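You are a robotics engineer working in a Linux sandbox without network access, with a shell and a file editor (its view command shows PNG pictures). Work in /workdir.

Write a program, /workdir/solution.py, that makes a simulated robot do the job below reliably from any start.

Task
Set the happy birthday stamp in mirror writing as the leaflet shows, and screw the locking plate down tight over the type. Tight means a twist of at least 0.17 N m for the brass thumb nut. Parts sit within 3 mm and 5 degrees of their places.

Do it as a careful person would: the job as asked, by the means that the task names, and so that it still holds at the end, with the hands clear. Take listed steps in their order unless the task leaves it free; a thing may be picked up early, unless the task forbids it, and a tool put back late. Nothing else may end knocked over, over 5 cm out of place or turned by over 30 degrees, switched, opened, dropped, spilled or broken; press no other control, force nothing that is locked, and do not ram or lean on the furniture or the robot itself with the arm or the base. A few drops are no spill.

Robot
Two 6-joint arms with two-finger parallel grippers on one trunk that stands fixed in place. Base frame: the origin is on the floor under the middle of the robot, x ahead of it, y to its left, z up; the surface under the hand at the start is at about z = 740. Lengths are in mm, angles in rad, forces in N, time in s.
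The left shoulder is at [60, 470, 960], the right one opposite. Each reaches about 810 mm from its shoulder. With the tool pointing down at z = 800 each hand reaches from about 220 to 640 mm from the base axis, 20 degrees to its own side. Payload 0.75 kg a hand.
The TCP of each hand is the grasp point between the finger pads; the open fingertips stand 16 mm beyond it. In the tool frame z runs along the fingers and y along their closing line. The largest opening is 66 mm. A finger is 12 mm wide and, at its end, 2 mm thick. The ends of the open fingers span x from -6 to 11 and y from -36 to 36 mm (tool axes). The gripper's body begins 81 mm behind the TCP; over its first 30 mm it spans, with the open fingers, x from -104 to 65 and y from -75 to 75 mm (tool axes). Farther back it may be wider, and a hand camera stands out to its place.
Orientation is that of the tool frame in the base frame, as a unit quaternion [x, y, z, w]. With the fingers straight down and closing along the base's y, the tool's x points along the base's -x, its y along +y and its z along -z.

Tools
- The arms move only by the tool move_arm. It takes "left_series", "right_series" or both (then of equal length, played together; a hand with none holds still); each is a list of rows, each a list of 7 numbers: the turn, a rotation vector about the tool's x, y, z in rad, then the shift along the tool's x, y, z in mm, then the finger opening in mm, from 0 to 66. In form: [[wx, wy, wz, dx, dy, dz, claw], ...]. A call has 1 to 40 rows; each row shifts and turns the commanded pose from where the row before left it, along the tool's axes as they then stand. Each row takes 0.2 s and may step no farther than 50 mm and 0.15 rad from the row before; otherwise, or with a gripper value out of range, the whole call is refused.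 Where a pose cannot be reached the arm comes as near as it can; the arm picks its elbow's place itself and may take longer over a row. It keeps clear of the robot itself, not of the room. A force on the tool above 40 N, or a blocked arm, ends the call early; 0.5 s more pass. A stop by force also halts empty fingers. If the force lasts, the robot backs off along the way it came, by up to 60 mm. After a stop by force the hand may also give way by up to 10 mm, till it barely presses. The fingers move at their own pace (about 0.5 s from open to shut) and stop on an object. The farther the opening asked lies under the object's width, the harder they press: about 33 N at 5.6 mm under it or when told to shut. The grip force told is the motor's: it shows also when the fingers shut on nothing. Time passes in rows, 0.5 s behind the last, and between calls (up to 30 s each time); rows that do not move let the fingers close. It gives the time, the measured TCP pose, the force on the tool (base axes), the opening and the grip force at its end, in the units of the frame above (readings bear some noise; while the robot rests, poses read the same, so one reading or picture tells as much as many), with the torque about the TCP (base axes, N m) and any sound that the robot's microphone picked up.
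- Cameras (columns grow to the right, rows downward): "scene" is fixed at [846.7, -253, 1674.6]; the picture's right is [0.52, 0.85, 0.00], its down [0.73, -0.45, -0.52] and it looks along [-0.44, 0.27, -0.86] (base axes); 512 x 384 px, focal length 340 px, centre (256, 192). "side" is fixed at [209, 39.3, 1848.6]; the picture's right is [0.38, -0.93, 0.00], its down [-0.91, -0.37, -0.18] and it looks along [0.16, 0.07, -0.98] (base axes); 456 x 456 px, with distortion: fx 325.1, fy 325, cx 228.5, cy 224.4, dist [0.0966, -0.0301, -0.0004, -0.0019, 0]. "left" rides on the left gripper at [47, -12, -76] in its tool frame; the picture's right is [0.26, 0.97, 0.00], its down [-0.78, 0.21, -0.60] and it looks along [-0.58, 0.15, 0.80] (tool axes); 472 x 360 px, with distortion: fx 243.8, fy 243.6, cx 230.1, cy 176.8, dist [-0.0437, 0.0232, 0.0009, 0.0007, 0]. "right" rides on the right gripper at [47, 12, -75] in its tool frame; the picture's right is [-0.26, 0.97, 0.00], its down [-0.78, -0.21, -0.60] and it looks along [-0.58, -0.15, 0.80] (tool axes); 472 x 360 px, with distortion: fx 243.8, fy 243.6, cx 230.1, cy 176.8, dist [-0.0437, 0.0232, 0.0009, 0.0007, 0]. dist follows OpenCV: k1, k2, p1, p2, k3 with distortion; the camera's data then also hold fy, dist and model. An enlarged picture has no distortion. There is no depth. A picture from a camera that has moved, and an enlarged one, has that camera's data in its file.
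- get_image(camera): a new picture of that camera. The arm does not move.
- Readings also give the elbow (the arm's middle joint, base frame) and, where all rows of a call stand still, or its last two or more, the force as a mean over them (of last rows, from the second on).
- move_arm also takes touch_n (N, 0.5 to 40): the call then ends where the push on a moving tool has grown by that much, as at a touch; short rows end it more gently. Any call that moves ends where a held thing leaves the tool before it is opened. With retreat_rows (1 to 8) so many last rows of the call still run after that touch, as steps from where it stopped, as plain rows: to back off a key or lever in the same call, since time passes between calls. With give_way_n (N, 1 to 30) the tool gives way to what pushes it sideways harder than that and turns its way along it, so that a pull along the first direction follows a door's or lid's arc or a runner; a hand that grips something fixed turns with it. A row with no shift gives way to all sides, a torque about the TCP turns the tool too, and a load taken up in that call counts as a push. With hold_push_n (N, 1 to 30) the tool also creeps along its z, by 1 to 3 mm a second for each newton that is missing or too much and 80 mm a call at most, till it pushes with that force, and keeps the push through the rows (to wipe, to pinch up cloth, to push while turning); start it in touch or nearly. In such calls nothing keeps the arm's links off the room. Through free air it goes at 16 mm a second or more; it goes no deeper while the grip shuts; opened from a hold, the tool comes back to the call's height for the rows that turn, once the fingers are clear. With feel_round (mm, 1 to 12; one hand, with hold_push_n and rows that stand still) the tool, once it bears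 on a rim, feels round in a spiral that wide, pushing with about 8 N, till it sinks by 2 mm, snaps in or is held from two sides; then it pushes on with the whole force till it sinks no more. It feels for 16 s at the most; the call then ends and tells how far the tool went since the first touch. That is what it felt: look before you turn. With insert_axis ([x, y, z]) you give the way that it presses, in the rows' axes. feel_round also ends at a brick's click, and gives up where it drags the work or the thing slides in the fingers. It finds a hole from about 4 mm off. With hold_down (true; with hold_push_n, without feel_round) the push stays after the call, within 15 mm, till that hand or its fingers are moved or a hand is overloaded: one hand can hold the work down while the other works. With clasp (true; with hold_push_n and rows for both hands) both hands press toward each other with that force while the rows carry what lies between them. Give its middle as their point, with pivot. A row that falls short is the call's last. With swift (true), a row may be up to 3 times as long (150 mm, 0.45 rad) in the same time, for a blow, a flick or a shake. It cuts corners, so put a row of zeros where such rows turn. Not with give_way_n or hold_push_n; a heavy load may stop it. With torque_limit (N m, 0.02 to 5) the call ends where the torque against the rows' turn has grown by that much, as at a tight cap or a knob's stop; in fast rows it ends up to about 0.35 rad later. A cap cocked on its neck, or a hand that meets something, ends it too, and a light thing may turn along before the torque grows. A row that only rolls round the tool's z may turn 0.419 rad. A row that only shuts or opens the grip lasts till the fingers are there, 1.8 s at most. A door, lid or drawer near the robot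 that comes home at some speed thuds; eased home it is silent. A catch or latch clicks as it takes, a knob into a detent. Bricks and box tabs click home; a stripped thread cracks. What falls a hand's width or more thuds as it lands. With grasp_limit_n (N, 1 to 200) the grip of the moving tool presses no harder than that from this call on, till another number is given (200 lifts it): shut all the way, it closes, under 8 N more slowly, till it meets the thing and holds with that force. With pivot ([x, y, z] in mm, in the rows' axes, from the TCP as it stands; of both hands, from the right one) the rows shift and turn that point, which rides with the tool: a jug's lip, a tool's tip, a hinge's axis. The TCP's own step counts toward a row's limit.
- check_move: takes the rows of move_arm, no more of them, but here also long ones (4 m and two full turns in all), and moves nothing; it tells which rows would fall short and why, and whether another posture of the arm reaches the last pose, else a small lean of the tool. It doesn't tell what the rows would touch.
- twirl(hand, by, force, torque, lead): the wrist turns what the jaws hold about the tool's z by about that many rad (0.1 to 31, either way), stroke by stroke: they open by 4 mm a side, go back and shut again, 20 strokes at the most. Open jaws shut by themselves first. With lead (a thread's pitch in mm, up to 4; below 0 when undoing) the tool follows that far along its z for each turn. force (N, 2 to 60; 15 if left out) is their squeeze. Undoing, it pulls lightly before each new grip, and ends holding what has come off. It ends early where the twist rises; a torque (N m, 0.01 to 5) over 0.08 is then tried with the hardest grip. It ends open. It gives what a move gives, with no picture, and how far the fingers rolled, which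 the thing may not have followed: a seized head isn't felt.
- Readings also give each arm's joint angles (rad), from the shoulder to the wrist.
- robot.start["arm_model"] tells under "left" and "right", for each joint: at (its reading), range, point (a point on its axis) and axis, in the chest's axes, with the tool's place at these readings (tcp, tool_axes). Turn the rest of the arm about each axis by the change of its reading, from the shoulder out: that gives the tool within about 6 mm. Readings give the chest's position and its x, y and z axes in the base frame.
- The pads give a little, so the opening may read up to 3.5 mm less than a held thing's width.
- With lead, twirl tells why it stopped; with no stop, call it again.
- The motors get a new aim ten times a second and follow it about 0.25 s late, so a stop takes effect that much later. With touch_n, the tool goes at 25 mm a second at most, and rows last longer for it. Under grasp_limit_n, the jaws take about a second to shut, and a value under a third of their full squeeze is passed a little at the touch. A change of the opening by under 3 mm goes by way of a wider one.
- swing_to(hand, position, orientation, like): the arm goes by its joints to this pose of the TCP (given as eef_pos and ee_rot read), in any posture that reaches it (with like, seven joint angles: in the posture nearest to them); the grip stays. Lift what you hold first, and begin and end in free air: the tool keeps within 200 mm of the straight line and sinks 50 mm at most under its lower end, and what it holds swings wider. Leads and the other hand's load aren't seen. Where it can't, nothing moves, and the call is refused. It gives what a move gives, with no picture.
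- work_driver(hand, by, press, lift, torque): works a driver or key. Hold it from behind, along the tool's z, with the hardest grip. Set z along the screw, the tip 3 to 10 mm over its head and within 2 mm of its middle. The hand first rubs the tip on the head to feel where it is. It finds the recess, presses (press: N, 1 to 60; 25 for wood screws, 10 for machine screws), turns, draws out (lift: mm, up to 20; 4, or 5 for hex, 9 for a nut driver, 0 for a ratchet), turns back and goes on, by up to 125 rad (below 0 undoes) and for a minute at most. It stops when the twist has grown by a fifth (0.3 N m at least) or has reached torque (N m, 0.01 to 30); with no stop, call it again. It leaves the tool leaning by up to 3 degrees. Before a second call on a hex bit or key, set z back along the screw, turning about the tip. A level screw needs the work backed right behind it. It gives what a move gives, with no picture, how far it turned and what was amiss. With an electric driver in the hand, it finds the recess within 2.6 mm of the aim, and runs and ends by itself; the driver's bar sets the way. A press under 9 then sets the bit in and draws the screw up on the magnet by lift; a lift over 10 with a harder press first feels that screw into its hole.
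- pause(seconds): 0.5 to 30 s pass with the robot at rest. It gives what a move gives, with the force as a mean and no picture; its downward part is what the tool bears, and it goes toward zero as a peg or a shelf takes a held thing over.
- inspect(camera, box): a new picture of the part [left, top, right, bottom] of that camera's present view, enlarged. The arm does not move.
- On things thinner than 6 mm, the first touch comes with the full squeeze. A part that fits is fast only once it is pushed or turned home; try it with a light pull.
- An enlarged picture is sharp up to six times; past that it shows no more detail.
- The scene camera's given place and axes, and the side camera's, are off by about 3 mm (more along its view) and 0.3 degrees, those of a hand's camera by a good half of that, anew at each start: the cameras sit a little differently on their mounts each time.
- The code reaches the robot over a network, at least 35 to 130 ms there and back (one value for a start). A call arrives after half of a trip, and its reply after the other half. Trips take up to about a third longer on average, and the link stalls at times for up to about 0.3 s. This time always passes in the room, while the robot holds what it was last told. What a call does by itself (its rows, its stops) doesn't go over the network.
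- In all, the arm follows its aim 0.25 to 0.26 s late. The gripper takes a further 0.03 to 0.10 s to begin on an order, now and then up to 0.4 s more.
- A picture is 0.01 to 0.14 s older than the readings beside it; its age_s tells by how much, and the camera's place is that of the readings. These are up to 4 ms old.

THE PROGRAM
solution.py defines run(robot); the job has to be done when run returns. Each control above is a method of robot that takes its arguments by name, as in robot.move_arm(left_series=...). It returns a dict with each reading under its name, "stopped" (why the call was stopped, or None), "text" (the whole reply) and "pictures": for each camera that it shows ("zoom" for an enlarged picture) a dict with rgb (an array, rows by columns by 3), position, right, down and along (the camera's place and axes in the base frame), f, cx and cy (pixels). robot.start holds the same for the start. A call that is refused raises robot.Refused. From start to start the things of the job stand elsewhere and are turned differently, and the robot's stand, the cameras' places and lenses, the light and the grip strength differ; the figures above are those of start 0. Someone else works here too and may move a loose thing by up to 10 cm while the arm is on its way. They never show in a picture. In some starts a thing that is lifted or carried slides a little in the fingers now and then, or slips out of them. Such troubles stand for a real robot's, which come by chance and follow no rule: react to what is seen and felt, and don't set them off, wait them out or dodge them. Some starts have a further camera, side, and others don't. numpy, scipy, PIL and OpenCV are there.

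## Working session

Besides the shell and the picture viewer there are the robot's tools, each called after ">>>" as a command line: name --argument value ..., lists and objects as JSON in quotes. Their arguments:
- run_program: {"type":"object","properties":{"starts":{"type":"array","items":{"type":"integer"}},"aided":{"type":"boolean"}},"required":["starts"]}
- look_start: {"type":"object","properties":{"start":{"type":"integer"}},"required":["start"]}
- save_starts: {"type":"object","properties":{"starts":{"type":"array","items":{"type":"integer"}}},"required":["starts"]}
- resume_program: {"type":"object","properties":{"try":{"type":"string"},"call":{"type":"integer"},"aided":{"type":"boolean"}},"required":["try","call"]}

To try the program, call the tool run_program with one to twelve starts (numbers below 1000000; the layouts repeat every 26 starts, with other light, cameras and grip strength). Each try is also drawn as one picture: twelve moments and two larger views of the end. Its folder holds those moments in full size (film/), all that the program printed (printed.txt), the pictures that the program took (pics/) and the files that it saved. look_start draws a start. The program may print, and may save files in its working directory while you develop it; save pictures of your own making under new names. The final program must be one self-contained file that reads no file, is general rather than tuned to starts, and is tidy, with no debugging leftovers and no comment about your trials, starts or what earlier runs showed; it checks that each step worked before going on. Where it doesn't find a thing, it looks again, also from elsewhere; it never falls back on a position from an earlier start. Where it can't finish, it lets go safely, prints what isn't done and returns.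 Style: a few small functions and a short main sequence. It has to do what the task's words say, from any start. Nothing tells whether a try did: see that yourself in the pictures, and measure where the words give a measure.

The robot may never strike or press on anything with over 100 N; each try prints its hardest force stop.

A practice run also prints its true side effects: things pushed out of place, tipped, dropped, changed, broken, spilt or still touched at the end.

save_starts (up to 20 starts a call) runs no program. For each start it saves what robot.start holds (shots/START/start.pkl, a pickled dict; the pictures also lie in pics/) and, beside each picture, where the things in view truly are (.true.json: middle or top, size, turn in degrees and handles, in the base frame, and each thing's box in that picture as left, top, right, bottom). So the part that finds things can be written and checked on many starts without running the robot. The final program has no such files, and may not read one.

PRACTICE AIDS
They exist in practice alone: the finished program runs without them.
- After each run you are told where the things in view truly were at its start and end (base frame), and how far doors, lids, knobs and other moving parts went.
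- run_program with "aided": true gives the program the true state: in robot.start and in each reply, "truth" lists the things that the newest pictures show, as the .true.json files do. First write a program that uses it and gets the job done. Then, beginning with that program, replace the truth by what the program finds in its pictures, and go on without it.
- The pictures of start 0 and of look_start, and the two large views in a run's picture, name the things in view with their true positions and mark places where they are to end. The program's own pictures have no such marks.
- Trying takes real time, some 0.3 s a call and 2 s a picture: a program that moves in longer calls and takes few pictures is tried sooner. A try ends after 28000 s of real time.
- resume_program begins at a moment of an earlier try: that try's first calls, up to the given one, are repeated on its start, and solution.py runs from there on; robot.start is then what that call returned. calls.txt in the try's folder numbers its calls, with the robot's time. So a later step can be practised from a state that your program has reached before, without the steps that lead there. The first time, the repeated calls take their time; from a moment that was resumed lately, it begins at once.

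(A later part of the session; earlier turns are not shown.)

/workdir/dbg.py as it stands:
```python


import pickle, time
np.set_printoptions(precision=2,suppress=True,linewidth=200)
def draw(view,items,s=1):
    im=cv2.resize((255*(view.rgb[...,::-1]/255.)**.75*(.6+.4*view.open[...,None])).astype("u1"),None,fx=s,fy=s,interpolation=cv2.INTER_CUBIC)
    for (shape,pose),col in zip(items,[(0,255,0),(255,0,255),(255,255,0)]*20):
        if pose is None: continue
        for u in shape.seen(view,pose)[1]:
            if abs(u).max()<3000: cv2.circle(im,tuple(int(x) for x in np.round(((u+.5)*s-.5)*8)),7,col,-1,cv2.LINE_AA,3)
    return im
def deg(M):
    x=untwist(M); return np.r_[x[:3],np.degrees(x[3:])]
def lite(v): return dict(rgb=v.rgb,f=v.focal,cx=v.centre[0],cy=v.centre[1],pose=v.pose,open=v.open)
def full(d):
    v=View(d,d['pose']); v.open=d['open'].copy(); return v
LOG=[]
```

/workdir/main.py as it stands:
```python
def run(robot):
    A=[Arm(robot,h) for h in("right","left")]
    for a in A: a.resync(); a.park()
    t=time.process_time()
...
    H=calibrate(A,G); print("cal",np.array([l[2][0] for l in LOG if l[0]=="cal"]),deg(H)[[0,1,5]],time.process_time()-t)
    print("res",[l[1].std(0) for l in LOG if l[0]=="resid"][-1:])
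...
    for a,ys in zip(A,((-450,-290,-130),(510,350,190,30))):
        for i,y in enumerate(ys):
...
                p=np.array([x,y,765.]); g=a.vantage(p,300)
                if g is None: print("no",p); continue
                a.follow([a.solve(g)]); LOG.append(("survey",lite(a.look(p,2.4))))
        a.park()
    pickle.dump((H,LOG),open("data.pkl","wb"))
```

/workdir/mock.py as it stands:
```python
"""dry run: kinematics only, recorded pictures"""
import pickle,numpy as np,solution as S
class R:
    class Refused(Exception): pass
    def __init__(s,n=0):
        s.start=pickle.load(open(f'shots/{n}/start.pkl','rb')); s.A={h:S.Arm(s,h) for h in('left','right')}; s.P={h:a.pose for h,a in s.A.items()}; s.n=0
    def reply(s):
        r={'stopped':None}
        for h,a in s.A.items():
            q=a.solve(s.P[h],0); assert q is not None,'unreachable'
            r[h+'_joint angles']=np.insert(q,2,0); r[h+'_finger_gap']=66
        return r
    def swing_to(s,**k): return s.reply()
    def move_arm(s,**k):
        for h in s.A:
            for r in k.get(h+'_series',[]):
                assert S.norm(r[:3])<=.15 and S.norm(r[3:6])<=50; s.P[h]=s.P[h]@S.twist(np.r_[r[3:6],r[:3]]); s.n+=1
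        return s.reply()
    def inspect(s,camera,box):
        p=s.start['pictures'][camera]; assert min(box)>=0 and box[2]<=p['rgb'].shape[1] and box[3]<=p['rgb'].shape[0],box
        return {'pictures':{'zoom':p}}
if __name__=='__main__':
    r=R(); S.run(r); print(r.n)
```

```bash
cd /workdir && ls && wc -l src/*.py dbg.py main.py mock.py && cat mk.sh
```

```text
an1.py
an10.py
an11.py
an12.py
an13.py
an14.py
an15.py
an16.py
an2.py
an3.py
an4.py
an5.py
an6.py
an7.py
an8.py
an9.py
bposes.pkl
cal.pkl
dbg.py
dev.py
lib
main.py
mk.sh
mock.py
mont.py
off.py
pics
runs
sh.py
shots
solution.py
src
start0
v
   53 src/a_geom.py
  197 src/b_vision.py
   12 src/c_things.py
  138 src/d_arm.py
   87 src/e_calib.py
   17 dbg.py
   16 main.py
   23 mock.py
  543 total
#!/bin/sh
cd /workdir; cat src/[a-${1:-d}]_*.py dbg.py main.py > solution.py; python -c "import solution"
```

```bash
cd /workdir && cat src/a_geom.py src/b_vision.py src/c_things.py
```

```text
import itertools

import cv2
import numpy as np
from scipy.optimize import least_squares

X, Y, Z = np.eye(3)
DOWN = np.diag([-1.0, 1.0, -1.0])
rad, norm = np.radians, np.linalg.norm


# ---------------------------------------------------------------- poses (4 x 4, mm)

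def rot(vector):
    return cv2.Rodrigues(np.asarray(vector, float))[0]


def frame(turn=np.eye(3), place=(0, 0, 0)):
    pose = np.eye(4)
    pose[:3, :3], pose[:3, 3] = turn, place
    return pose


def shift(*place):
    return frame(place=place)


def spin(vector):
    return frame(rot(vector))


def inv(pose):
    return frame(pose[:3, :3].T, -pose[:3, :3].T @ pose[:3, 3])


def apply(pose, points):
    return np.asarray(points, float) @ pose[:3, :3].T + pose[:3, 3]


def twist(step):
    return frame(rot(step[3:]), step[:3])


def untwist(pose):
    turn = pose[:3, :3]
    sine = (turn - turn.T)[[2, 0, 1], [1, 2, 0]] / 2
    angle = np.arctan2(norm(sine), (np.trace(turn) - 1) / 2)
    vector = sine / np.sinc(angle / np.pi) if angle < 3 else cv2.Rodrigues(turn.copy())[0].ravel()
    return np.r_[pose[:3, 3], vector]


def heading(pose):
    return np.arctan2(pose[1, 0], pose[0, 0])


# ---------------------------------------------------------------- pictures and wire models

TONES = np.array([[0.33, 0.34, 0.33], [1, -1, 0], [0.35, 0.35, -0.7]], "f4")
FINGER = [[(x, y, z) for x, z, thick in part for y in (0, thick)] for part in (
    [(-5, 17, 3), (9, 15, 3), (26, -47, 21), (-14, -60, 21)],
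    [(22, -45, 21), (30, -52, 23), (34, -60, 23), (30, -68, 23), (-14, -68, 23), (-14, -50, 21)])]


def camera_pose(picture):
    axes = np.array([picture[k] for k in ("right", "down", "along")], float).T
    left, _, right = np.linalg.svd(axes)
    return frame(left @ right, picture["position"])


def zoom_box(picture, pose, point, zoom):
    """The part of a camera's picture that shows a point enlarged."""
    size, local = np.array(picture["rgb"].shape[1::-1]), apply(inv(pose), point)
    half = size / np.clip(zoom, 1, 6) / 2
    middle = np.clip([picture["cx"], picture["cy"]] + picture["f"] * local[:2] / local[2], half, size - half)
    return [round(v) for v in np.r_[middle - half, middle + half]]


def sample(image, pixels, how=cv2.INTER_LINEAR):
    shape = pixels.shape[:-1]
    grid = pixels.reshape(shape[0], -1, 2).astype("f4")
    return cv2.remap(image, grid, None, how).reshape(shape + image.shape[2:])


class View:
    """An undistorted picture, its camera's pose, its gradients and where nothing blocks the sight."""

    def __init__(self, picture, pose):
        self.rgb, self.pose, self.focal = picture["rgb"], pose, picture["f"]
        self.centre = np.array([picture["cx"], picture["cy"]])
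        self.size = np.array(self.rgb.shape[1::-1])
        tone = self.rgb.astype("f4") @ TONES.T
        level = cv2.GaussianBlur(tone[..., 0], (0, 0), 3)[..., None] + 12
        self.gx, self.gy = (cv2.Scharr(tone, -1, *d, scale=1 / 32) / level for d in ((1, 0), (0, 1)))
        self.open = np.pad(np.ones(self.size[::-1] - 6, "u1"), 3)
        self.fields = {}

    def pixels(self, local):
        return self.centre + self.focal * local[..., :2] / np.maximum(local[..., 2:], 1)

    def project(self, points):
        return self.pixels(apply(inv(self.pose), points))

    def on_level(self, pixel, height):
        ray = self.pose[:3, :3] @ np.r_[(pixel - self.centre) / self.focal, 1]
        return self.pose[:3, 3] + ray * (height - self.pose[2, 3]) / ray[2]

    def clear(self, pixels):
        return sample(self.open, pixels[:, None], cv2.INTER_NEAREST)[:, 0] > 0

    def hide(self, points):
        cv2.fillConvexPoly(self.open, cv2.convexHull(self.project(points).astype("i4")), 0)

    def from_above(self, middle, half, scale):
        """The picture redrawn square to the table, round a point, at `scale` pixels a millimetre."""
        size, pose = int(2 * half * scale), frame(np.diag([1.0, -1, -1]), self.pose[:3, 3])
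        local = apply(inv(pose), middle)
        focal, centre = scale * local[2], size / 2 - scale * local[:2]
        rays = np.dstack([*np.meshgrid(np.arange(size) - centre[0], np.arange(size) - centre[1]), np.full((size, size), focal)])
        pixels = self.pixels(rays @ pose[:3, :3] @ self.pose[:3, :3])
        view = View({"rgb": sample(self.rgb, pixels), "f": focal, "cx": centre[0], "cy": centre[1]}, pose)
        view.open &= sample(self.open, pixels, cv2.INTER_NEAREST)
        return view

    def field(self, blur):
        """How near each pixel is to an edge of each of twelve directions."""
        if blur not in self.fields:
            a, b = (self.gx ** 2 - self.gy ** 2).sum(2), 2 * (self.gx * self.gy).sum(2)
            strength, angle = np.hypot(a, b) ** 0.5, np.arctan2(b, a) / 2
            grid = np.dstack(np.meshgrid(*map(np.arange, self.size)))
            step = np.dstack([np.cos(angle), np.sin(angle)])
            ridge = (strength >= sample(strength, grid + step)) & (strength >= sample(strength, grid - step))
            edge = ridge * self.open * strength ** 2 / (strength ** 2 + 0.02 ** 2)
            block = np.ones((2 * int(blur / 1.5) + 1,) * 2)
            layers = [edge * np.maximum(np.cos(2 * angle - k * np.pi / 6), 0) ** 3 for k in range(12)]
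            layers = np.array([cv2.GaussianBlur(cv2.dilate(e.astype("f4"), block), (0, 0), blur / 2) for e in layers])
            self.fields[blur] = layers - layers.mean(0)
        return self.fields[blur]


class Shape:
    """Points on a thing's edges, and the boxes that hide them. Signed edges are brighter on their left."""

    def __init__(self, lines, boxes, step, signed=()):
        points, ways, flags = [], [], []
        for i, (a, b) in enumerate(np.array([*lines, *signed], float)):
            n = max(1, round(norm(b - a) / step))
            points += list(a + np.outer((np.arange(n) + 0.5) / n, b - a))
            ways += [(b - a) / norm(b - a)] * n
            flags += [i >= len(lines)] * n
        self.points, self.ways, self.signed = np.array(points), np.array(ways), np.array(flags)
        self.boxes = np.array(boxes, float) + [[0.12], [-0.12]]

    def seen(self, view, pose):
        """The visible points: index, pixel, direction in the picture, place before the camera."""
        relative = inv(view.pose) @ pose
        sight = inv(relative)[:3, 3] - self.points + 1e-6
        cuts = (self.boxes[:, :, None] - self.points) / sight
        hidden = (cuts.max(1).min(-1) > np.maximum(cuts.min(1).max(-1), 0)).any(0)
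        local = apply(relative, self.points)
        pixels = view.pixels(local)
        along = view.pixels(local + 0.1 * self.ways @ relative[:3, :3].T) - pixels
        length = norm(along, axis=1)
        k = np.flatnonzero(~hidden & (local[:, 2] > 20) & (length * local[:, 2] > 0.025 * view.focal))
        return k, pixels[k], along[k] / length[k, None], local[k]


def box_lines(low, high):
    corners = np.array(list(itertools.product(*zip(low, high))), float)
    return [(corners[i], corners[i | bit]) for i in range(8) for bit in (1, 2, 4) if not i & bit]


def loop(corners):
    return list(zip(corners, [*corners[1:], corners[0]]))


def rectangle(x0, x1, y0, y1, z):
    return loop([(x0, y0, z), (x1, y0, z), (x1, y1, z), (x0, y1, z)])


def circle(radius, z, x=0, n=16):
    return [(x + radius * np.cos(a), radius * np.sin(a), z) for a in np.arange(n) * 2 * np.pi / n]


def nearest_edges(view, pixels, along, reach, signed):
    """For each model point: the normal, the distance along it to a fitting edge, and that edge's quality."""
    normal, steps = along[:, ::-1] * [-1, 1], np.arange(-reach - 1, reach + 1.01, 0.5)
    grid = (pixels[:, None, None] + normal[:, None, None] * steps[:, None, None]
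            + along[:, None, None] * np.array([[-2.0], [0], [2]]))
    gx, gy = (sum(np.moveaxis(sample(g, grid), 2, 0)) / 3 for g in (view.gx, view.gy))
    nx, ny = normal[:, 0, None, None], normal[:, 1, None, None]
    across = gx * nx + gy * ny
    strength = norm(across, axis=2) * ~(signed[:, None] & (across[..., 0] > 0))
    middle = strength[:, 1:-1]
    quality = np.maximum(middle - 2 * norm(gx * ny - gy * nx, axis=2)[:, 1:-1], 0)
    quality = quality / (quality + 0.02) * (middle >= strength[:, :-2]) * (middle > strength[:, 2:])
    quality *= sample(view.open, grid[:, 1:-1, 1], cv2.INTER_NEAREST)
    i, j = np.arange(len(pixels)), np.argmax(quality * np.exp(-0.5 * (steps[1:-1] / (0.6 * reach)) ** 2), 1)
    a, b, c = strength[i, j], strength[i, j + 1], strength[i, j + 2]
    return normal, steps[j + 1] + np.clip(0.25 * (a - c) / np.minimum(a - 2 * b + c, -1e-6), -0.5, 0.5), quality[i, j]


def measure(shape, view, pose, reach):
    k, pixels, along, local = shape.seen(view, pose)
    clear = view.clear(pixels) if len(k) else []
    if not any(clear):
        return np.zeros((0, 6)), np.zeros(0), np.zeros(0), k[:0]
    k, local = k[clear], local[clear]
    normal, gap, quality = nearest_edges(view, pixels[clear], along[clear], reach, shape.signed[k])
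    slope = np.c_[normal, -(normal * local[:, :2]).sum(1) / local[:, 2]] * view.focal / local[:, 2:]
    slope = slope @ view.pose[:3, :3].T @ pose[:3, :3]
    return np.c_[slope, np.cross(shape.points[k], slope)], gap, quality, k


def fit(shape, view, pose, spread=(20, 20, 20, 0.2, 0.2, 0.2), reaches=(6, 4, 3, 2, 2)):
    """Draws the model onto the picture's edges. Gives how well it fits (0 to 1) and its pose."""
    first, prior = pose, np.diag(1 / np.array(spread, float) ** 2)
    for reach in reaches:
        slopes, gaps, quality, _ = measure(shape, view, pose, reach)
        pull, step = prior @ untwist(inv(first) @ pose), np.zeros(6)
        for _ in range(3):
            weighted = slopes.T * quality / (1 + ((gaps - slopes @ step) / (0.35 * reach)) ** 2) * 2 / reach ** 2
            step = np.linalg.solve(weighted @ slopes + prior, weighted @ gaps - pull)
        pose = pose @ twist(step)
    hits = quality * np.exp(-0.5 * ((gaps - slopes @ step) / (0.4 * reaches[-1])) ** 2)
    return hits.sum() / max(len(hits), len(shape.points) / 8), pose


def search(shape, view, poses, reach, blur, keep):
    """Slides the model at each pose over the picture, by up to `reach` pixels, and gives the best poses."""
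    stride = max(1, int(blur / 1.4))
    reach = stride * int(np.ceil(reach / stride))
    field = np.pad(view.field(blur), ((0, 0), (2 * reach + 1,) * 2, (2 * reach + 1,) * 2))
    windows = np.lib.stride_tricks.sliding_window_view(field, (2 * reach + 1,) * 2, (1, 2))[..., ::stride, ::stride]
    found = []
    for pose in poses:
        k, pixels, along, local = shape.seen(view, pose)
        near = ((pixels > -reach) & (pixels < view.size + reach - 1)).all(1)
        if near.sum() < 10:
            continue
        layer = np.round(np.arctan2(along[near, 1], along[near, 0]) * 12 / np.pi + 6).astype(int) % 12
        column, row = np.round(pixels[near]).astype(int).T + reach + 1
        scores = windows[layer, row, column].sum(0) / len(k)
        middle = local[near].mean(0)
        slide = np.array(np.unravel_index(scores.argmax(), scores.shape))[::-1] * stride - reach
        found.append((scores.max(), shift(*view.pose[:3, :2] @ slide * middle[2] / view.focal) @ pose))
    return [pose for _, pose in sorted(found, key=lambda f: -f[0])[:keep]]


def best(results):
    return max(results, key=lambda result: result[0], default=(0, None))


# ---------------------------------------------------------------- the things

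TABLE, BOARD, RIM, FLOOR = 740, 749, 16, 12
TYPE_BOXES = [[(-7, -11, 0), (7, 11, 6)], [(-7, -7.5, 6), (7, 7.5, 30)], [(-6.2, -6.7, 30), (6.2, 6.7, 32)]]
TYPE_LINES = box_lines(*TYPE_BOXES[0]) + box_lines(*TYPE_BOXES[1]) + rectangle(-6.2, 6.2, -6.7, 6.7, 32)
TYPE = Shape(TYPE_LINES, TYPE_BOXES, 1.5)
POCKETS = [((n - 1) * 8.4 - i * 16.8, y) for n, y in ((9, 17), (8, -17)) for i in range(n)]
HOLDER = Shape(rectangle(-128, 128, -35, 35, RIM)[1:], [[(-128, -35, 0), (128, 35, RIM)]], 4,
               rectangle(-100, 100, -34.5, -30.5, RIM + 0.3)
               + [(b, a) for x, y in POCKETS for a, b in rectangle(x - 7.4, x + 7.4, y - 11.4, y + 11.4, RIM)])
```

```bash
cd /workdir && cat src/d_arm.py src/e_calib.py dbg.py main.py
```

```text
# ---------------------------------------------------------------- the arms

JOINTS = [0, 1, 3, 4, 5, 6]
LINKS = np.array([(0, 0, 0), (59.55, 0, 300), (0, 0, 300), (0, 0, 0), (0, 0, 0), (0, 0, 199.7)])
SAG = np.array([0, 4.1, 3, 12, 8, 0]) * 1e-5           # rad per mm of the hand's lever
FRICTION = np.array([4.7, 11.6, 6.7, 1.3, 1.2, 6.5]) * 1e-3


def quaternion(pose):
    vector = untwist(pose)[3:]
    return [*map(float, vector * np.sinc(norm(vector) / 2 / np.pi) / 2), float(np.cos(norm(vector) / 2))]


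class Arm:
    """One arm. Poses are true ones: `offset` and `mount` hold what calibration found."""

    def __init__(self, robot, name):
        model = robot.start["arm_model"][name]
        self.robot, self.name, self.side = robot, name, 1 if name == "right" else -1
        self.shoulder = np.add(model["point"][1], np.round(robot.start["chest position"]))
        self.limits = np.array(model["range"])[JOINTS].T + [[0.04], [-0.04]]
        self.offset, self.way, self.claw = np.zeros(6), np.zeros(6), 66
        self.read(robot.start)
        self.aim, self.lens = self.joints, robot.start["pictures"][name]
        self.mount = self.nominal_mount = inv(self.pose) @ camera_pose(self.lens)
        self.normal = np.tile(np.eye(2) * 2, (6, 1, 1))
        self.moment = 2 * np.c_[SAG * 300, FRICTION]

    def read(self, reply):
        self.joints = np.array(reply[self.name + "_joint angles"])[JOINTS]
        self.gap, self.pose = reply[self.name + "_finger_gap"], self.chain(self.joints + self.offset)[0]
        return reply

    def chain(self, joints):
        """The tool's pose, and each joint's axis and place."""
        turn, place, axes, places = np.eye(3), self.shoulder, [], []
        for angle, axis, link in zip(joints, (Z * self.side, Y, Y, Z * self.side, Y, Z * self.side), LINKS):
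            axes.append(turn @ axis)
            places.append(place)
            turn = turn @ rot(axis * angle)
            place = place + turn @ link
        return frame(turn, place), np.array(axes), np.array(places)

    def solve(self, pose, margin=2):
        """The joint readings at which the tool has this pose, or None if it is out of reach."""
        wrist, upper = pose[:3, 3] - LINKS[5, 2] * pose[:3, 2] - self.shoulder, norm(LINKS[1])
        if not 130 < norm(wrist) < upper + 300 - margin:
            return None
        waist, crook = np.arctan2(wrist[1], wrist[0]), np.arctan2(LINKS[1, 0], LINKS[1, 2])
        bend = np.arccos((wrist @ wrist - upper ** 2 - 300 ** 2) / (600 * upper))
        lift = np.arctan2(norm(wrist[:2]), wrist[2]) - np.arctan2(300 * np.sin(bend), upper + 300 * np.cos(bend))
        hand = (rot(Z * waist) @ rot(Y * (lift + bend))).T @ pose[:3, :3]
        joints = np.array([self.side * waist, lift - crook, bend + crook, self.side * np.arctan2(hand[1, 2], hand[0, 2]),
                           np.arccos(hand[2, 2]), self.side * np.arctan2(hand[2, 1], -hand[2, 0])]) - self.offset
        usable = (joints > self.limits[0]).all() and (joints < self.limits[1]).all()
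        return joints if usable and abs(joints[3]) < 1.5 and joints[4] > 0.3 else None

    def drag(self, joints):
        """What pulls each joint off its aim: the hand's lever and the way it last turned."""
        pose, axes, places = self.chain(joints)
        return np.c_[np.cross(axes, apply(pose, -110 * Z) - places)[:, 2] / 300, self.way]

    def play(self, aims, claw=None, **options):
        """Sends joint aims as rows, one row each unless it is too long."""
        self.claw, rows = self.claw if claw is None else claw, []
        for start, end in zip([self.aim, *aims], aims):
            step = untwist(inv(self.chain(start)[0]) @ self.chain(end)[0])
            n = 1 + int(max(norm(step[:3]) / 48, norm(step[3:]) / 0.145))
            rows += [[*map(float, np.r_[step[3:], rot(-step[3:] * k / n) @ step[:3]] / n), self.claw] for k in range(n)]
        self.aim = aims[-1]
        for i in range(0, len(rows), 40):
            reply = self.read(self.robot.move_arm(**{self.name + "_series": rows[i:i + 40]}, **options))
            if reply["stopped"]:
                self.aim = self.joints
                break
        return reply

    def follow(self, path, claw=None, pace=40, **options):
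        """Goes through joint readings, easing out, with aims that allow for sag and friction."""
        path = np.array([self.joints, *path])
        fine = np.concatenate([np.linspace(a, b, 8, endpoint=False) for a, b in zip(path, path[1:])] + [path[-1:]])
        poses = [self.chain(joints)[0] for joints in fine]
        steps = np.array([untwist(inv(a) @ b) for a, b in zip(poses, poses[1:])])
        rows = np.r_[0, np.cumsum(np.maximum(norm(steps[:, :3], axis=1) / pace, norm(steps[:, 3:], axis=1) / 0.125))]
        ease = min(1, rows[-1]) * np.array([0.4, 0.1, 0])
        marks = np.r_[np.linspace(0, max(rows[-1] - 1, 0), int(np.ceil(rows[-1])))[1:], rows[-1] - ease]
        gains, anchor, aims = np.linalg.solve(self.normal, self.moment[..., None])[..., 0], self.joints.copy(), []
        for joints in np.array([np.interp(marks, rows, column) for column in fine.T]).T:
            turning = abs(joints - anchor) > 0.002
            self.way[turning], anchor[turning] = np.sign(joints - anchor)[turning], joints[turning]
            if not aims:
                aims.append(self.joints + (self.drag(self.joints) * gains).sum(1))
            aims.append(joints + (self.drag(joints) * gains).sum(1))
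        reply = self.play(aims, claw, **options)
        if not reply["stopped"] and not options and abs(self.joints - path[-1]).max() < 0.03:
            drag = self.drag(self.joints) * (abs(path[-1] - path[-2]) > 0.01)[:, None]
            self.normal += drag[:, :, None] * drag[:, None]
            self.moment += drag * (self.aim - self.joints)[:, None]
        return reply

    def line(self, pose, claw=None, pace=15, **options):
        """Moves the tool straight to a pose."""
        step = untwist(inv(self.pose) @ pose)
        n = 1 + int(norm(step[:3]) / 25)
        path = [self.solve(self.pose @ twist(step * (k + 1) / n), 0.1) for k in range(n)]
        return self.follow([joints for joints in path if joints is not None], claw, pace, **options)

    def resync(self):
        """Sets the commanded pose anew, in free air."""
        pose = self.chain(self.aim)[0]
        self.read(self.robot.swing_to(hand=self.name, position=pose[:3, 3].tolist(), orientation=quaternion(pose)))

    def grip(self, claw, **options):
        return self.play([self.aim] * 2, claw, **options)

    def look(self, point, zoom):
        """An enlarged picture round a point, with the fingers masked."""
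        camera = self.pose @ self.mount
        reply = self.robot.inspect(camera=self.name, box=zoom_box(self.lens, camera, point, zoom))
        view = View(reply["pictures"]["zoom"], camera)
        for side, part in itertools.product((1, -1), FINGER):
            view.hide(apply(self.pose, (part + Y * (self.gap / 2 - 0.5)) * [1, side, 1]))
        return view

    def vantage(self, point, distance, yaw=0.0):
        """The steepest pose in reach from which the camera sees a point above the fingers."""
        home = np.cross(Z, self.shoulder - point)
        for lean in rad(np.arange(0, 70, 5)):
            turn = rot(home / norm(home) * lean) @ rot(Z * yaw) @ np.array([Y, X, -Z])
            pose = frame(turn, point) @ shift(0, 0, -distance) @ spin(-0.4 * X) @ inv(self.mount)
            if self.solve(pose, 8) is not None:
                return pose
        return None

    def park(self):
        self.follow([self.solve(frame(DOWN, self.shoulder + [200, -40 * self.side, 40]))], 66)


# ---------------------------------------------------------------- the holder, and calibration on it

def fixed_view(robot, name, point, width):
    """An enlarged picture of a fixed camera, about `width` mm wide at the point."""
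    picture = robot.start["pictures"][name]
    pose = camera_pose(picture)
    zoom = picture["rgb"].shape[0] * norm(pose[:3, 3] - point) / picture["f"] / width
    return View(robot.inspect(camera=name, box=zoom_box(picture, pose, point, zoom))["pictures"]["zoom"], pose)


def holder_anywhere(view, middle):
    above = view.from_above(middle, 280, 0.8)
    poses = [shift(*middle[:2], BOARD) @ spin(Z * yaw) for yaw in rad(np.arange(0, 360, 2.5))]
    poses = search(HOLDER, above, poses, 130, 2.9, 6)
    poses = [p @ spin(Z * half) @ shift(x, 0, 0) for p in poses for half in (0, np.pi) for x in (-16.8, -8.4, 0, 8.4, 16.8)]
    return best(fit(HOLDER, view, p, (5, 5, 1, 0.01, 0.01, 0.05), (4, 3, 2)) for p in search(HOLDER, above, poses, 3, 1.5, 10))


def holder_near(view, guess, rough):
    """The holder where it is expected; `rough` if the arm is not calibrated yet."""
    sight = guess[:3, 3] - view.pose[:3, 3]
    poses = [shift(*sight * k) @ guess @ spin(Z * yaw) for k in ((-0.06, -0.03, 0, 0.03, 0.06) if rough else (0,))
             for yaw in rad(np.arange(-10, 10.1, 1.25) if rough else (-1.5, 0, 1.5))]
    found = best(fit(HOLDER, view, p) for p in search(HOLDER, view, poses, 60 if rough else 16, 3, 6 if rough else 2))
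    if found[1] is None or not rough:
        return found
    return best([found] + [fit(HOLDER, view, found[1] @ shift(x, 0, 0)) for x in (-16.8, 16.8)])


def adjust(arms, sightings, guess):
    """Joint offsets, camera mounts and the holder's place that explain all sightings of the holder."""
    spread = np.r_[np.tile([0.05] * 6 + [1.5] * 3 + [0.004] * 3, 2), 7, 7, 0.015]

    def unpack(x):
        x = x * spread
        for arm, part in zip(arms, x[:24].reshape(2, 12)):
            arm.offset, arm.mount = part[:6], arm.nominal_mount @ twist(part[6:])
            arm.pose = arm.chain(arm.joints + arm.offset)[0]
        return guess @ shift(*x[24:26], 0) @ spin(Z * x[26])

    def misfit(x):
        back = inv(unpack(x))
        return np.concatenate([x, *(untwist(back @ arm.chain(joints + arm.offset)[0] @ arm.mount @ seen)
                                    / [0.8, 0.8, 1.2, 0.015, 0.006, 0.005] for arm, joints, seen in sightings)])

    result = least_squares(misfit, np.zeros(27), loss="soft_l1", f_scale=2, ftol=1e-4)
    LOG.append(("resid", result.fun[27:].reshape(-1, 6)))
    return unpack(result.x)


def find_holder(robot, arms):
    middle, found = np.array([450.0, 20, BOARD + RIM]), []
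    for name in sorted(set(robot.start["pictures"]) & {"scene", "side"}):
        view = fixed_view(robot, name, middle, 480)
        found.append(holder_anywhere(view, middle))
        LOG.append(("fixed", lite(view), found[-1]))
    for arm in arms:
        if best(found)[0] < 0.35:
            arm.follow([arm.solve(arm.vantage(middle, 380))])
            view = arm.look(middle, 1.4)
            score, pose = holder_anywhere(view, middle)
            found.append(holder_near(view, pose, True) if score else (0, None))
            arm.park()
    score, pose = best(found)
    return shift(*pose[:2, 3], BOARD) @ spin(Z * heading(pose))


def calibrate(arms, guess):
    holder, sightings = guess, []
    for arm in arms:
        count = 0
        for yaw, distance in ((0, 230), (0.3, 180), (1.5, 170), (2.9, 190), (-0.6, 150), (-1.7, 170), (-2.8, 190), (0.8, 240)):
            middle = apply(holder, Z * RIM)
            pose = arm.vantage(middle, distance, heading(holder) % np.pi - np.pi / 2 + yaw * arm.side)
            if pose is None or count == 6:
                continue
            arm.follow([arm.solve(pose)])
            view = arm.look(middle, distance / 160)
            score, seen = holder_near(view, holder, count < 2)
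            LOG.append(("cal", lite(view), (score, seen), arm.name, arm.joints))
            if score > 0.35:
                sightings.append((arm, arm.joints, inv(view.pose) @ seen))
                holder, count = adjust(arms, sightings, guess), count + 1
        arm.park()
    return holder


import pickle, time
np.set_printoptions(precision=2,suppress=True,linewidth=200)
def draw(view,items,s=1):
    im=cv2.resize((255*(view.rgb[...,::-1]/255.)**.75*(.6+.4*view.open[...,None])).astype("u1"),None,fx=s,fy=s,interpolation=cv2.INTER_CUBIC)
    for (shape,pose),col in zip(items,[(0,255,0),(255,0,255),(255,255,0)]*20):
        if pose is None: continue
        for u in shape.seen(view,pose)[1]:
            if abs(u).max()<3000: cv2.circle(im,tuple(int(x) for x in np.round(((u+.5)*s-.5)*8)),7,col,-1,cv2.LINE_AA,3)
    return im
def deg(M):
    x=untwist(M); return np.r_[x[:3],np.degrees(x[3:])]
def lite(v): return dict(rgb=v.rgb,f=v.focal,cx=v.centre[0],cy=v.centre[1],pose=v.pose,open=v.open)
def full(d):
    v=View(d,d['pose']); v.open=d['open'].copy(); return v
LOG=[]
def run(robot):
    A=[Arm(robot,h) for h in("right","left")]
    for a in A: a.resync(); a.park()
    t=time.process_time()
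    G=find_holder(robot,A); print("fixed",np.array([l[2][0] for l in LOG]),deg(G)[[0,1,5]])
    H=calibrate(A,G); print("cal",np.array([l[2][0] for l in LOG if l[0]=="cal"]),deg(H)[[0,1,5]],time.process_time()-t)
    print("res",[l[1].std(0) for l in LOG if l[0]=="resid"][-1:])
    for a in A: print((a.offset*1e3).round(),(a.mount-a.nominal_mount)[:3,3])
    for a,ys in zip(A,((-450,-290,-130),(510,350,190,30))):
        for i,y in enumerate(ys):
            for x in np.arange(290,771,115)[::(-1)**i]:
                p=np.array([x,y,765.]); g=a.vantage(p,300)
                if g is None: print("no",p); continue
                a.follow([a.solve(g)]); LOG.append(("survey",lite(a.look(p,2.4))))
        a.park()
    pickle.dump((H,LOG),open("data.pkl","wb"))
```

```bash
cd /workdir && cat mock.py off.py an13.py an14.py an15.py lib/things.py sh.py mont.py; ls runs; ls runs/*/ | head -80
```

```text
"""dry run: kinematics only, recorded pictures"""
import pickle,numpy as np,solution as S
class R:
    class Refused(Exception): pass
    def __init__(s,n=0):
        s.start=pickle.load(open(f'shots/{n}/start.pkl','rb')); s.A={h:S.Arm(s,h) for h in('left','right')}; s.P={h:a.pose for h,a in s.A.items()}; s.n=0
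    def reply(s):
        r={'stopped':None}
        for h,a in s.A.items():
            q=a.solve(s.P[h],0); assert q is not None,'unreachable'
            r[h+'_joint angles']=np.insert(q,2,0); r[h+'_finger_gap']=66
        return r
    def swing_to(s,**k): return s.reply()
    def move_arm(s,**k):
        for h in s.A:
            for r in k.get(h+'_series',[]):
                assert S.norm(r[:3])<=.15 and S.norm(r[3:6])<=50; s.P[h]=s.P[h]@S.twist(np.r_[r[3:6],r[:3]]); s.n+=1
        return s.reply()
    def inspect(s,camera,box):
        p=s.start['pictures'][camera]; assert min(box)>=0 and box[2]<=p['rgb'].shape[1] and box[3]<=p['rgb'].shape[0],box
        return {'pictures':{'zoom':p}}
if __name__=='__main__':
    r=R(); S.run(r); print(r.n)
from solution import *
from mont import mont
import glob,json
RUNS={1:'runs/014_start1',**{s:f'runs/016_start{s}' for s in(26,29,36,38,41,42)}}
def truth(s):
    T={}
    for f in glob.glob(f'shots/{s%26}/pics/*.true.json'):
        for t in json.load(open(f))['things']: T[t['name'],tuple(t['centre'])]=t
    return [t for t in T.values() if 'holder' not in t['name']]
def data(s):
    H,L=pickle.load(open(RUNS[s]+'/data.pkl','rb')); return H,[full(l[1]) for l in L if l[0]=='survey']
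def crop(v,u,r=45,s=1):
    im=cv2.getRectSubPix(v.rgb[...,::-1].copy(),(2*r,2*r),(float(u[0]),float(u[1])))
    return cv2.resize(im,None,fx=s,fy=s,interpolation=cv2.INTER_CUBIC)
from off import *
def spots(view,scale):
    gx,gy=view.gx,view.gy
    xx,xy,yy=(gx*gx).sum(2),(gx*gy).sum(2),(gy*gy).sum(2)
    m=np.sqrt(xx+yy); sharp=np.maximum(m-cv2.GaussianBlur(m,(0,0),2.5),0)
    w=view.open*sharp**2/(sharp**2+.012**2)/(xx+yy+1e-9)
    xx,xy,yy=(cv2.GaussianBlur(w*t,(0,0),6.5*scale) for t in(xx,xy,yy))
    c=(xx+yy)/2-np.hypot((xx-yy)/2,xy)
    k=2*int(8*scale)+1
    r,col=np.nonzero((c==cv2.dilate(c,np.ones((k,k))))&(c>.008))
    return np.c_[col,r],c[r,col]
if __name__=='__main__':
  ims=[]
  for s in RUNS:
    H,V=data(s); T=truth(s); bestc=np.zeros(len(T)); n=0; dist=[]
    for v in V:
        U,c=spots(v,2); n+=(c>.015).sum()
        for i,t in enumerate(T):
            u=v.project(np.array(t['centre']))
            if len(U) and (u>30).all() and (u<v.size-30).all():
                d=norm(U-u,axis=1)
                if d.min()<40: bestc[i]=max(bestc[i],c[d.argmin()]); dist.append(d.min())
        for u in U:
            p=v.rgb[max(u[1]-25,0):u[1]+25,max(u[0]-25,0):u[0]+25].astype(float)+1
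            if ((p[...,2]/p[...,0]<.33)&(p[...,1]/p[...,0]>.6)).mean()>.1 and (u>35).all() and (u<v.size-35).all(): ims.append(crop(v,u,45,2))
    print(s,n,np.sort(bestc*100).round(1),np.percentile(dist,[50,90,100]))
  mont(ims[:50],'v/a.png',10)
from off import *
def refine(make,p,V,poses,spread,free,it=6,reach=(5,4,3)):
    for _ in range(it):
        S=make(p); N=np.diag(np.where(free,.05,1e5)); b=np.zeros(len(p)); sc=[]
        dP=np.array([(make(p+1e-4*e).points-S.points)/1e-4 for e in np.eye(len(p))])
        for n,v in enumerate(V):
            s,poses[n]=fit(S,v,poses[n],spread,reach); sc.append(s)
            Jm,d,q,k=measure(S,v,poses[n],reach[-1]+1); w=q/(1+(d/1.2)**2)
            A=np.c_[Jm,np.einsum('mk,pmk->mp',Jm[:,:3],dP[:,k])]; Hh=(A.T*w)@A; g=(A.T*w)@d
            Hi=np.linalg.inv(Hh[:6,:6]+np.diag(1/np.array(spread)**2)); N+=Hh[6:,6:]-Hh[6:,:6]@Hi@Hh[:6,6:]; b+=g[6:]-Hh[6:,:6]@Hi@g[:6]
        p=p+np.linalg.solve(N,b)
    print(p,np.round(sc,2)); return p
def nut(p):
    R,t,r=p
    return Shape(loop(circle(R,t,n=40))+loop(circle(R,0,n=40))+loop(circle(r,t,n=14)),[[(-R*np.cos(a),-R*np.sin(a),0),(R*np.cos(a),R*np.sin(a),t)] for a in rad([15,30,45,60,75])],3)
if __name__=='__main__':
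  D=[d for d in pickle.load(open('runs/009_start52/data.pkl','rb')) if d[1][0]=='nut']
  V=[View(d[4],d[3]) for d in D]; p=np.array([13,10,3.5]); 
  poses=[search(nut(p),v,[shift(d[1][1],d[1][2],749)],150,4,1)[0] for d,v in zip(D,V)]
  poses=[shift(*(v.on_level(v.project(apply(q,Z*10)),759)-Z*10)) for q,v in zip(poses,V)]
  p=refine(nut,p,V,poses,(5,5,.01,.01,.01,.001),[1,1,1],8,(10,8,5)); print([q[:3,3] for q in poses])
  ims=[draw(v,[(nut(p),q)]) for v,q in zip(V,poses)][:3]
  H,L=pickle.load(open(RUNS[1]+'/data.pkl','rb')); C=[full(l[1]) for l in L if l[0]=='cal']
  _,V=data(1)
  ims+=[cv2.resize(i,None,fx=1,fy=1) for i in(draw(V[31],[]),draw(V[28],[]),draw(V[13],[]))]
  mont(ims,'v/a.png',3,1.3)
from an14 import *
def plate(p):
    L,W,t,sx,s0,s1,hx,r=p
    lines=box_lines((-L,-W,-t),(L,W,0))
    for sg in(1,-1):
        lines+=box_lines((-sx,sg*s0,-t),(sx,sg*s1,0))+loop(circle(r,0,sg*hx,8))
    B=[[(-L,-W,-t),(-sx,W,0)],[(sx,-W,-t),(L,W,0)],[(-L,-s0,-t),(L,s0,0)],[(-L,s1,-t),(L,W,0)],[(-L,-W,-t),(L,-s1,0)]]
    return Shape([l for l in lines if l[0][2]==l[1][2]],B,4)
p=np.array([126,29.25,4,76,8.8,25.2,112,4.3]); S=plate(p); VV=[];PP=[]
for s in RUNS:
    H,L=pickle.load(open(RUNS[s]+'/data.pkl','rb')); f=[]
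    for l in L:
        if l[0]=='fixed':
            v=full(l[1]); m=np.array([520,20,765.]); ab=v.from_above(m,280,.8)
            f.append(best(fit(S,v,q,(5,5,3,.01,.01,.05),(4,3,2)) for q in search(S,ab,[shift(*m)@spin(Z*a) for a in rad(np.arange(0,180,2.5))],130,2.9,4)))
    P=best(f)[1]; out=[]
    for l in L:
        if l[0] in('cal','survey'):
            v=full(l[1]); k,u,_,_=S.seen(v,P)
            if len(k) and v.clear(u).mean()>.5:
                sc,q=best(fit(S,v,q) for q in search(S,v,[shift(0,0,dz)@P@spin(Z*a) for a in(-.02,0,.02) for dz in(-8,0,8)],30,3,3))
                if sc>.4: VV.append(v); PP.append(q); out.append(deg(q)[[0,1,2,5]])
    print(s,np.array([x[0] for x in f]),deg(H)[[0,1,5]],np.median(out,0),len(out))
p=refine(plate,p,VV,PP,(5,5,5,.02,.02,.02),[1,1,1,1,1,1,0,1],6); print(np.median([q[2,3] for q in PP]))
mont([draw(v,[(plate(p),q)]) for v,q in list(zip(VV,PP))[::4]][:6],'v/a.png',3,1.2)
from vis import *
STROKES={
 "P":[[(4,-5),(4,5),(-1.5,5),(-3.5,3.7),(-3.5,.7),(-1.5,-.5),(4,-.5)]],
 "Y":[[(-4,5),(0,-.2),(4,5)],[(0,-.2),(0,-5)]],
 "B":[[(-1.5,.3),(-4,-1.3),(-4,-3.4),(-2,-5),(4,-5),(4,5),(-1.5,5),(-3.2,3.6),(-3.2,1.5),(-1.5,.3),(4,.3)]],
 "I":[[(-2.6,5),(2.6,5)],[(0,5),(0,-5)],[(-2.6,-5),(2.6,-5)]],
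 "H":[[(-4,-5),(-4,5)],[(4,-5),(4,5)],[(-4,0),(4,0)]],
 "A":[[(-4.1,-5),(0,5),(4.1,-5)],[(-2.7,-2),(2.7,-2)]],
 "R":[[(4,-5),(4,5),(-1.5,5),(-3.5,3.7),(-3.5,.8),(-1.5,-.4),(4,-.4)],[(-.3,-.5),(-4,-5)]],
 "T":[[(-4,5),(4,5)],[(0,5),(0,-5)]],
 "D":[[(4,-5),(4,5),(-.5,5),(-4,2.3),(-4,-2.3),(-.5,-5),(4,-5)]]}
TYPE_BOXES=[[(-7,-11,0),(7,11,6)],[(-7,-7.5,6),(7,7.5,30)],[(-6.2,-6.7,30),(6.2,6.7,32)]]
TYPE_LINES=box_lines(*TYPE_BOXES[0])+box_lines(*TYPE_BOXES[1])+rect(-6.2,6.2,-6.7,6.7,32)
TYPE=Shape(TYPE_LINES,TYPE_BOXES,1.5)
import sys,glob; sys.path.insert(0,'/workdir')
from solution import *
from mont import mont
L=pickle.load(open(sys.argv[1]+'/data.pkl','rb'))
mont([draw(full(L[int(i)][0]),[(TYPE,L[int(i)][1]),(HOLDER,L[int(i)][2])],1) for i in sys.argv[2:]],'v/a.png',3,1.3)
import sys,cv2,numpy as np
def mont(ims,out,cols=3,scale=1.0):
    ims=[cv2.imread(f) if isinstance(f,str) else f for f in ims]
    if scale!=1: ims=[cv2.resize(i,None,fx=scale,fy=scale,interpolation=cv2.INTER_CUBIC if scale>1 else cv2.INTER_AREA) for i in ims]
    h=max(i.shape[0] for i in ims); w=max(i.shape[1] for i in ims)
    rows=(len(ims)+cols-1)//cols
    M=np.zeros((rows*h,cols*w,3),np.uint8)
    for k,i in enumerate(ims):
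        if i.ndim==2: i=np.dstack([i]*3)
        M[k//cols*h:k//cols*h+i.shape[0],k%cols*w:k%cols*w+i.shape[1]]=i
    cv2.imwrite(out,M)
if __name__=="__main__":
    mont(sys.argv[4:],sys.argv[1],int(sys.argv[2]),float(sys.argv[3]))
003_start0
005_start0
006_start0
006_start26
006_start5
007_start0
008_start0
008_start26
008_start52
008_start78
009_start52
012_start0
014_start1
016_start26
016_start29
016_start36
016_start38
016_start41
016_start42
runs/003_start0/:
calls.txt
film.png
printed.txt
solution.py

runs/005_start0/:
calls.txt
film.png
printed.txt
solution.py

runs/006_start0/:
calls.txt
film.png
log.pkl
printed.txt
solution.py

runs/006_start26/:
calls.txt
film.png
log.pkl
printed.txt
solution.py

runs/006_start5/:
calls.txt
film.png
log.pkl
printed.txt
solution.py

runs/007_start0/:
calls.txt
film.png
log.pkl
printed.txt
solution.py

runs/008_start0/:
calls.txt
data.pkl
film.png
fit.pkl
printed.txt
solution.py

runs/008_start26/:
calls.txt
data.pkl
film.png
fit.pkl
printed.txt
solution.py

runs/008_start52/:
calls.txt
data.pkl
film.png
fit.pkl
printed.txt
solution.py

runs/008_start78/:
calls.txt
data.pkl
film.png
fit.pkl
printed.txt
solution.py

runs/009_start52/:
calls.txt
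data.pkl
film.png
printed.txt
solution.py

runs/012_start0/:
```

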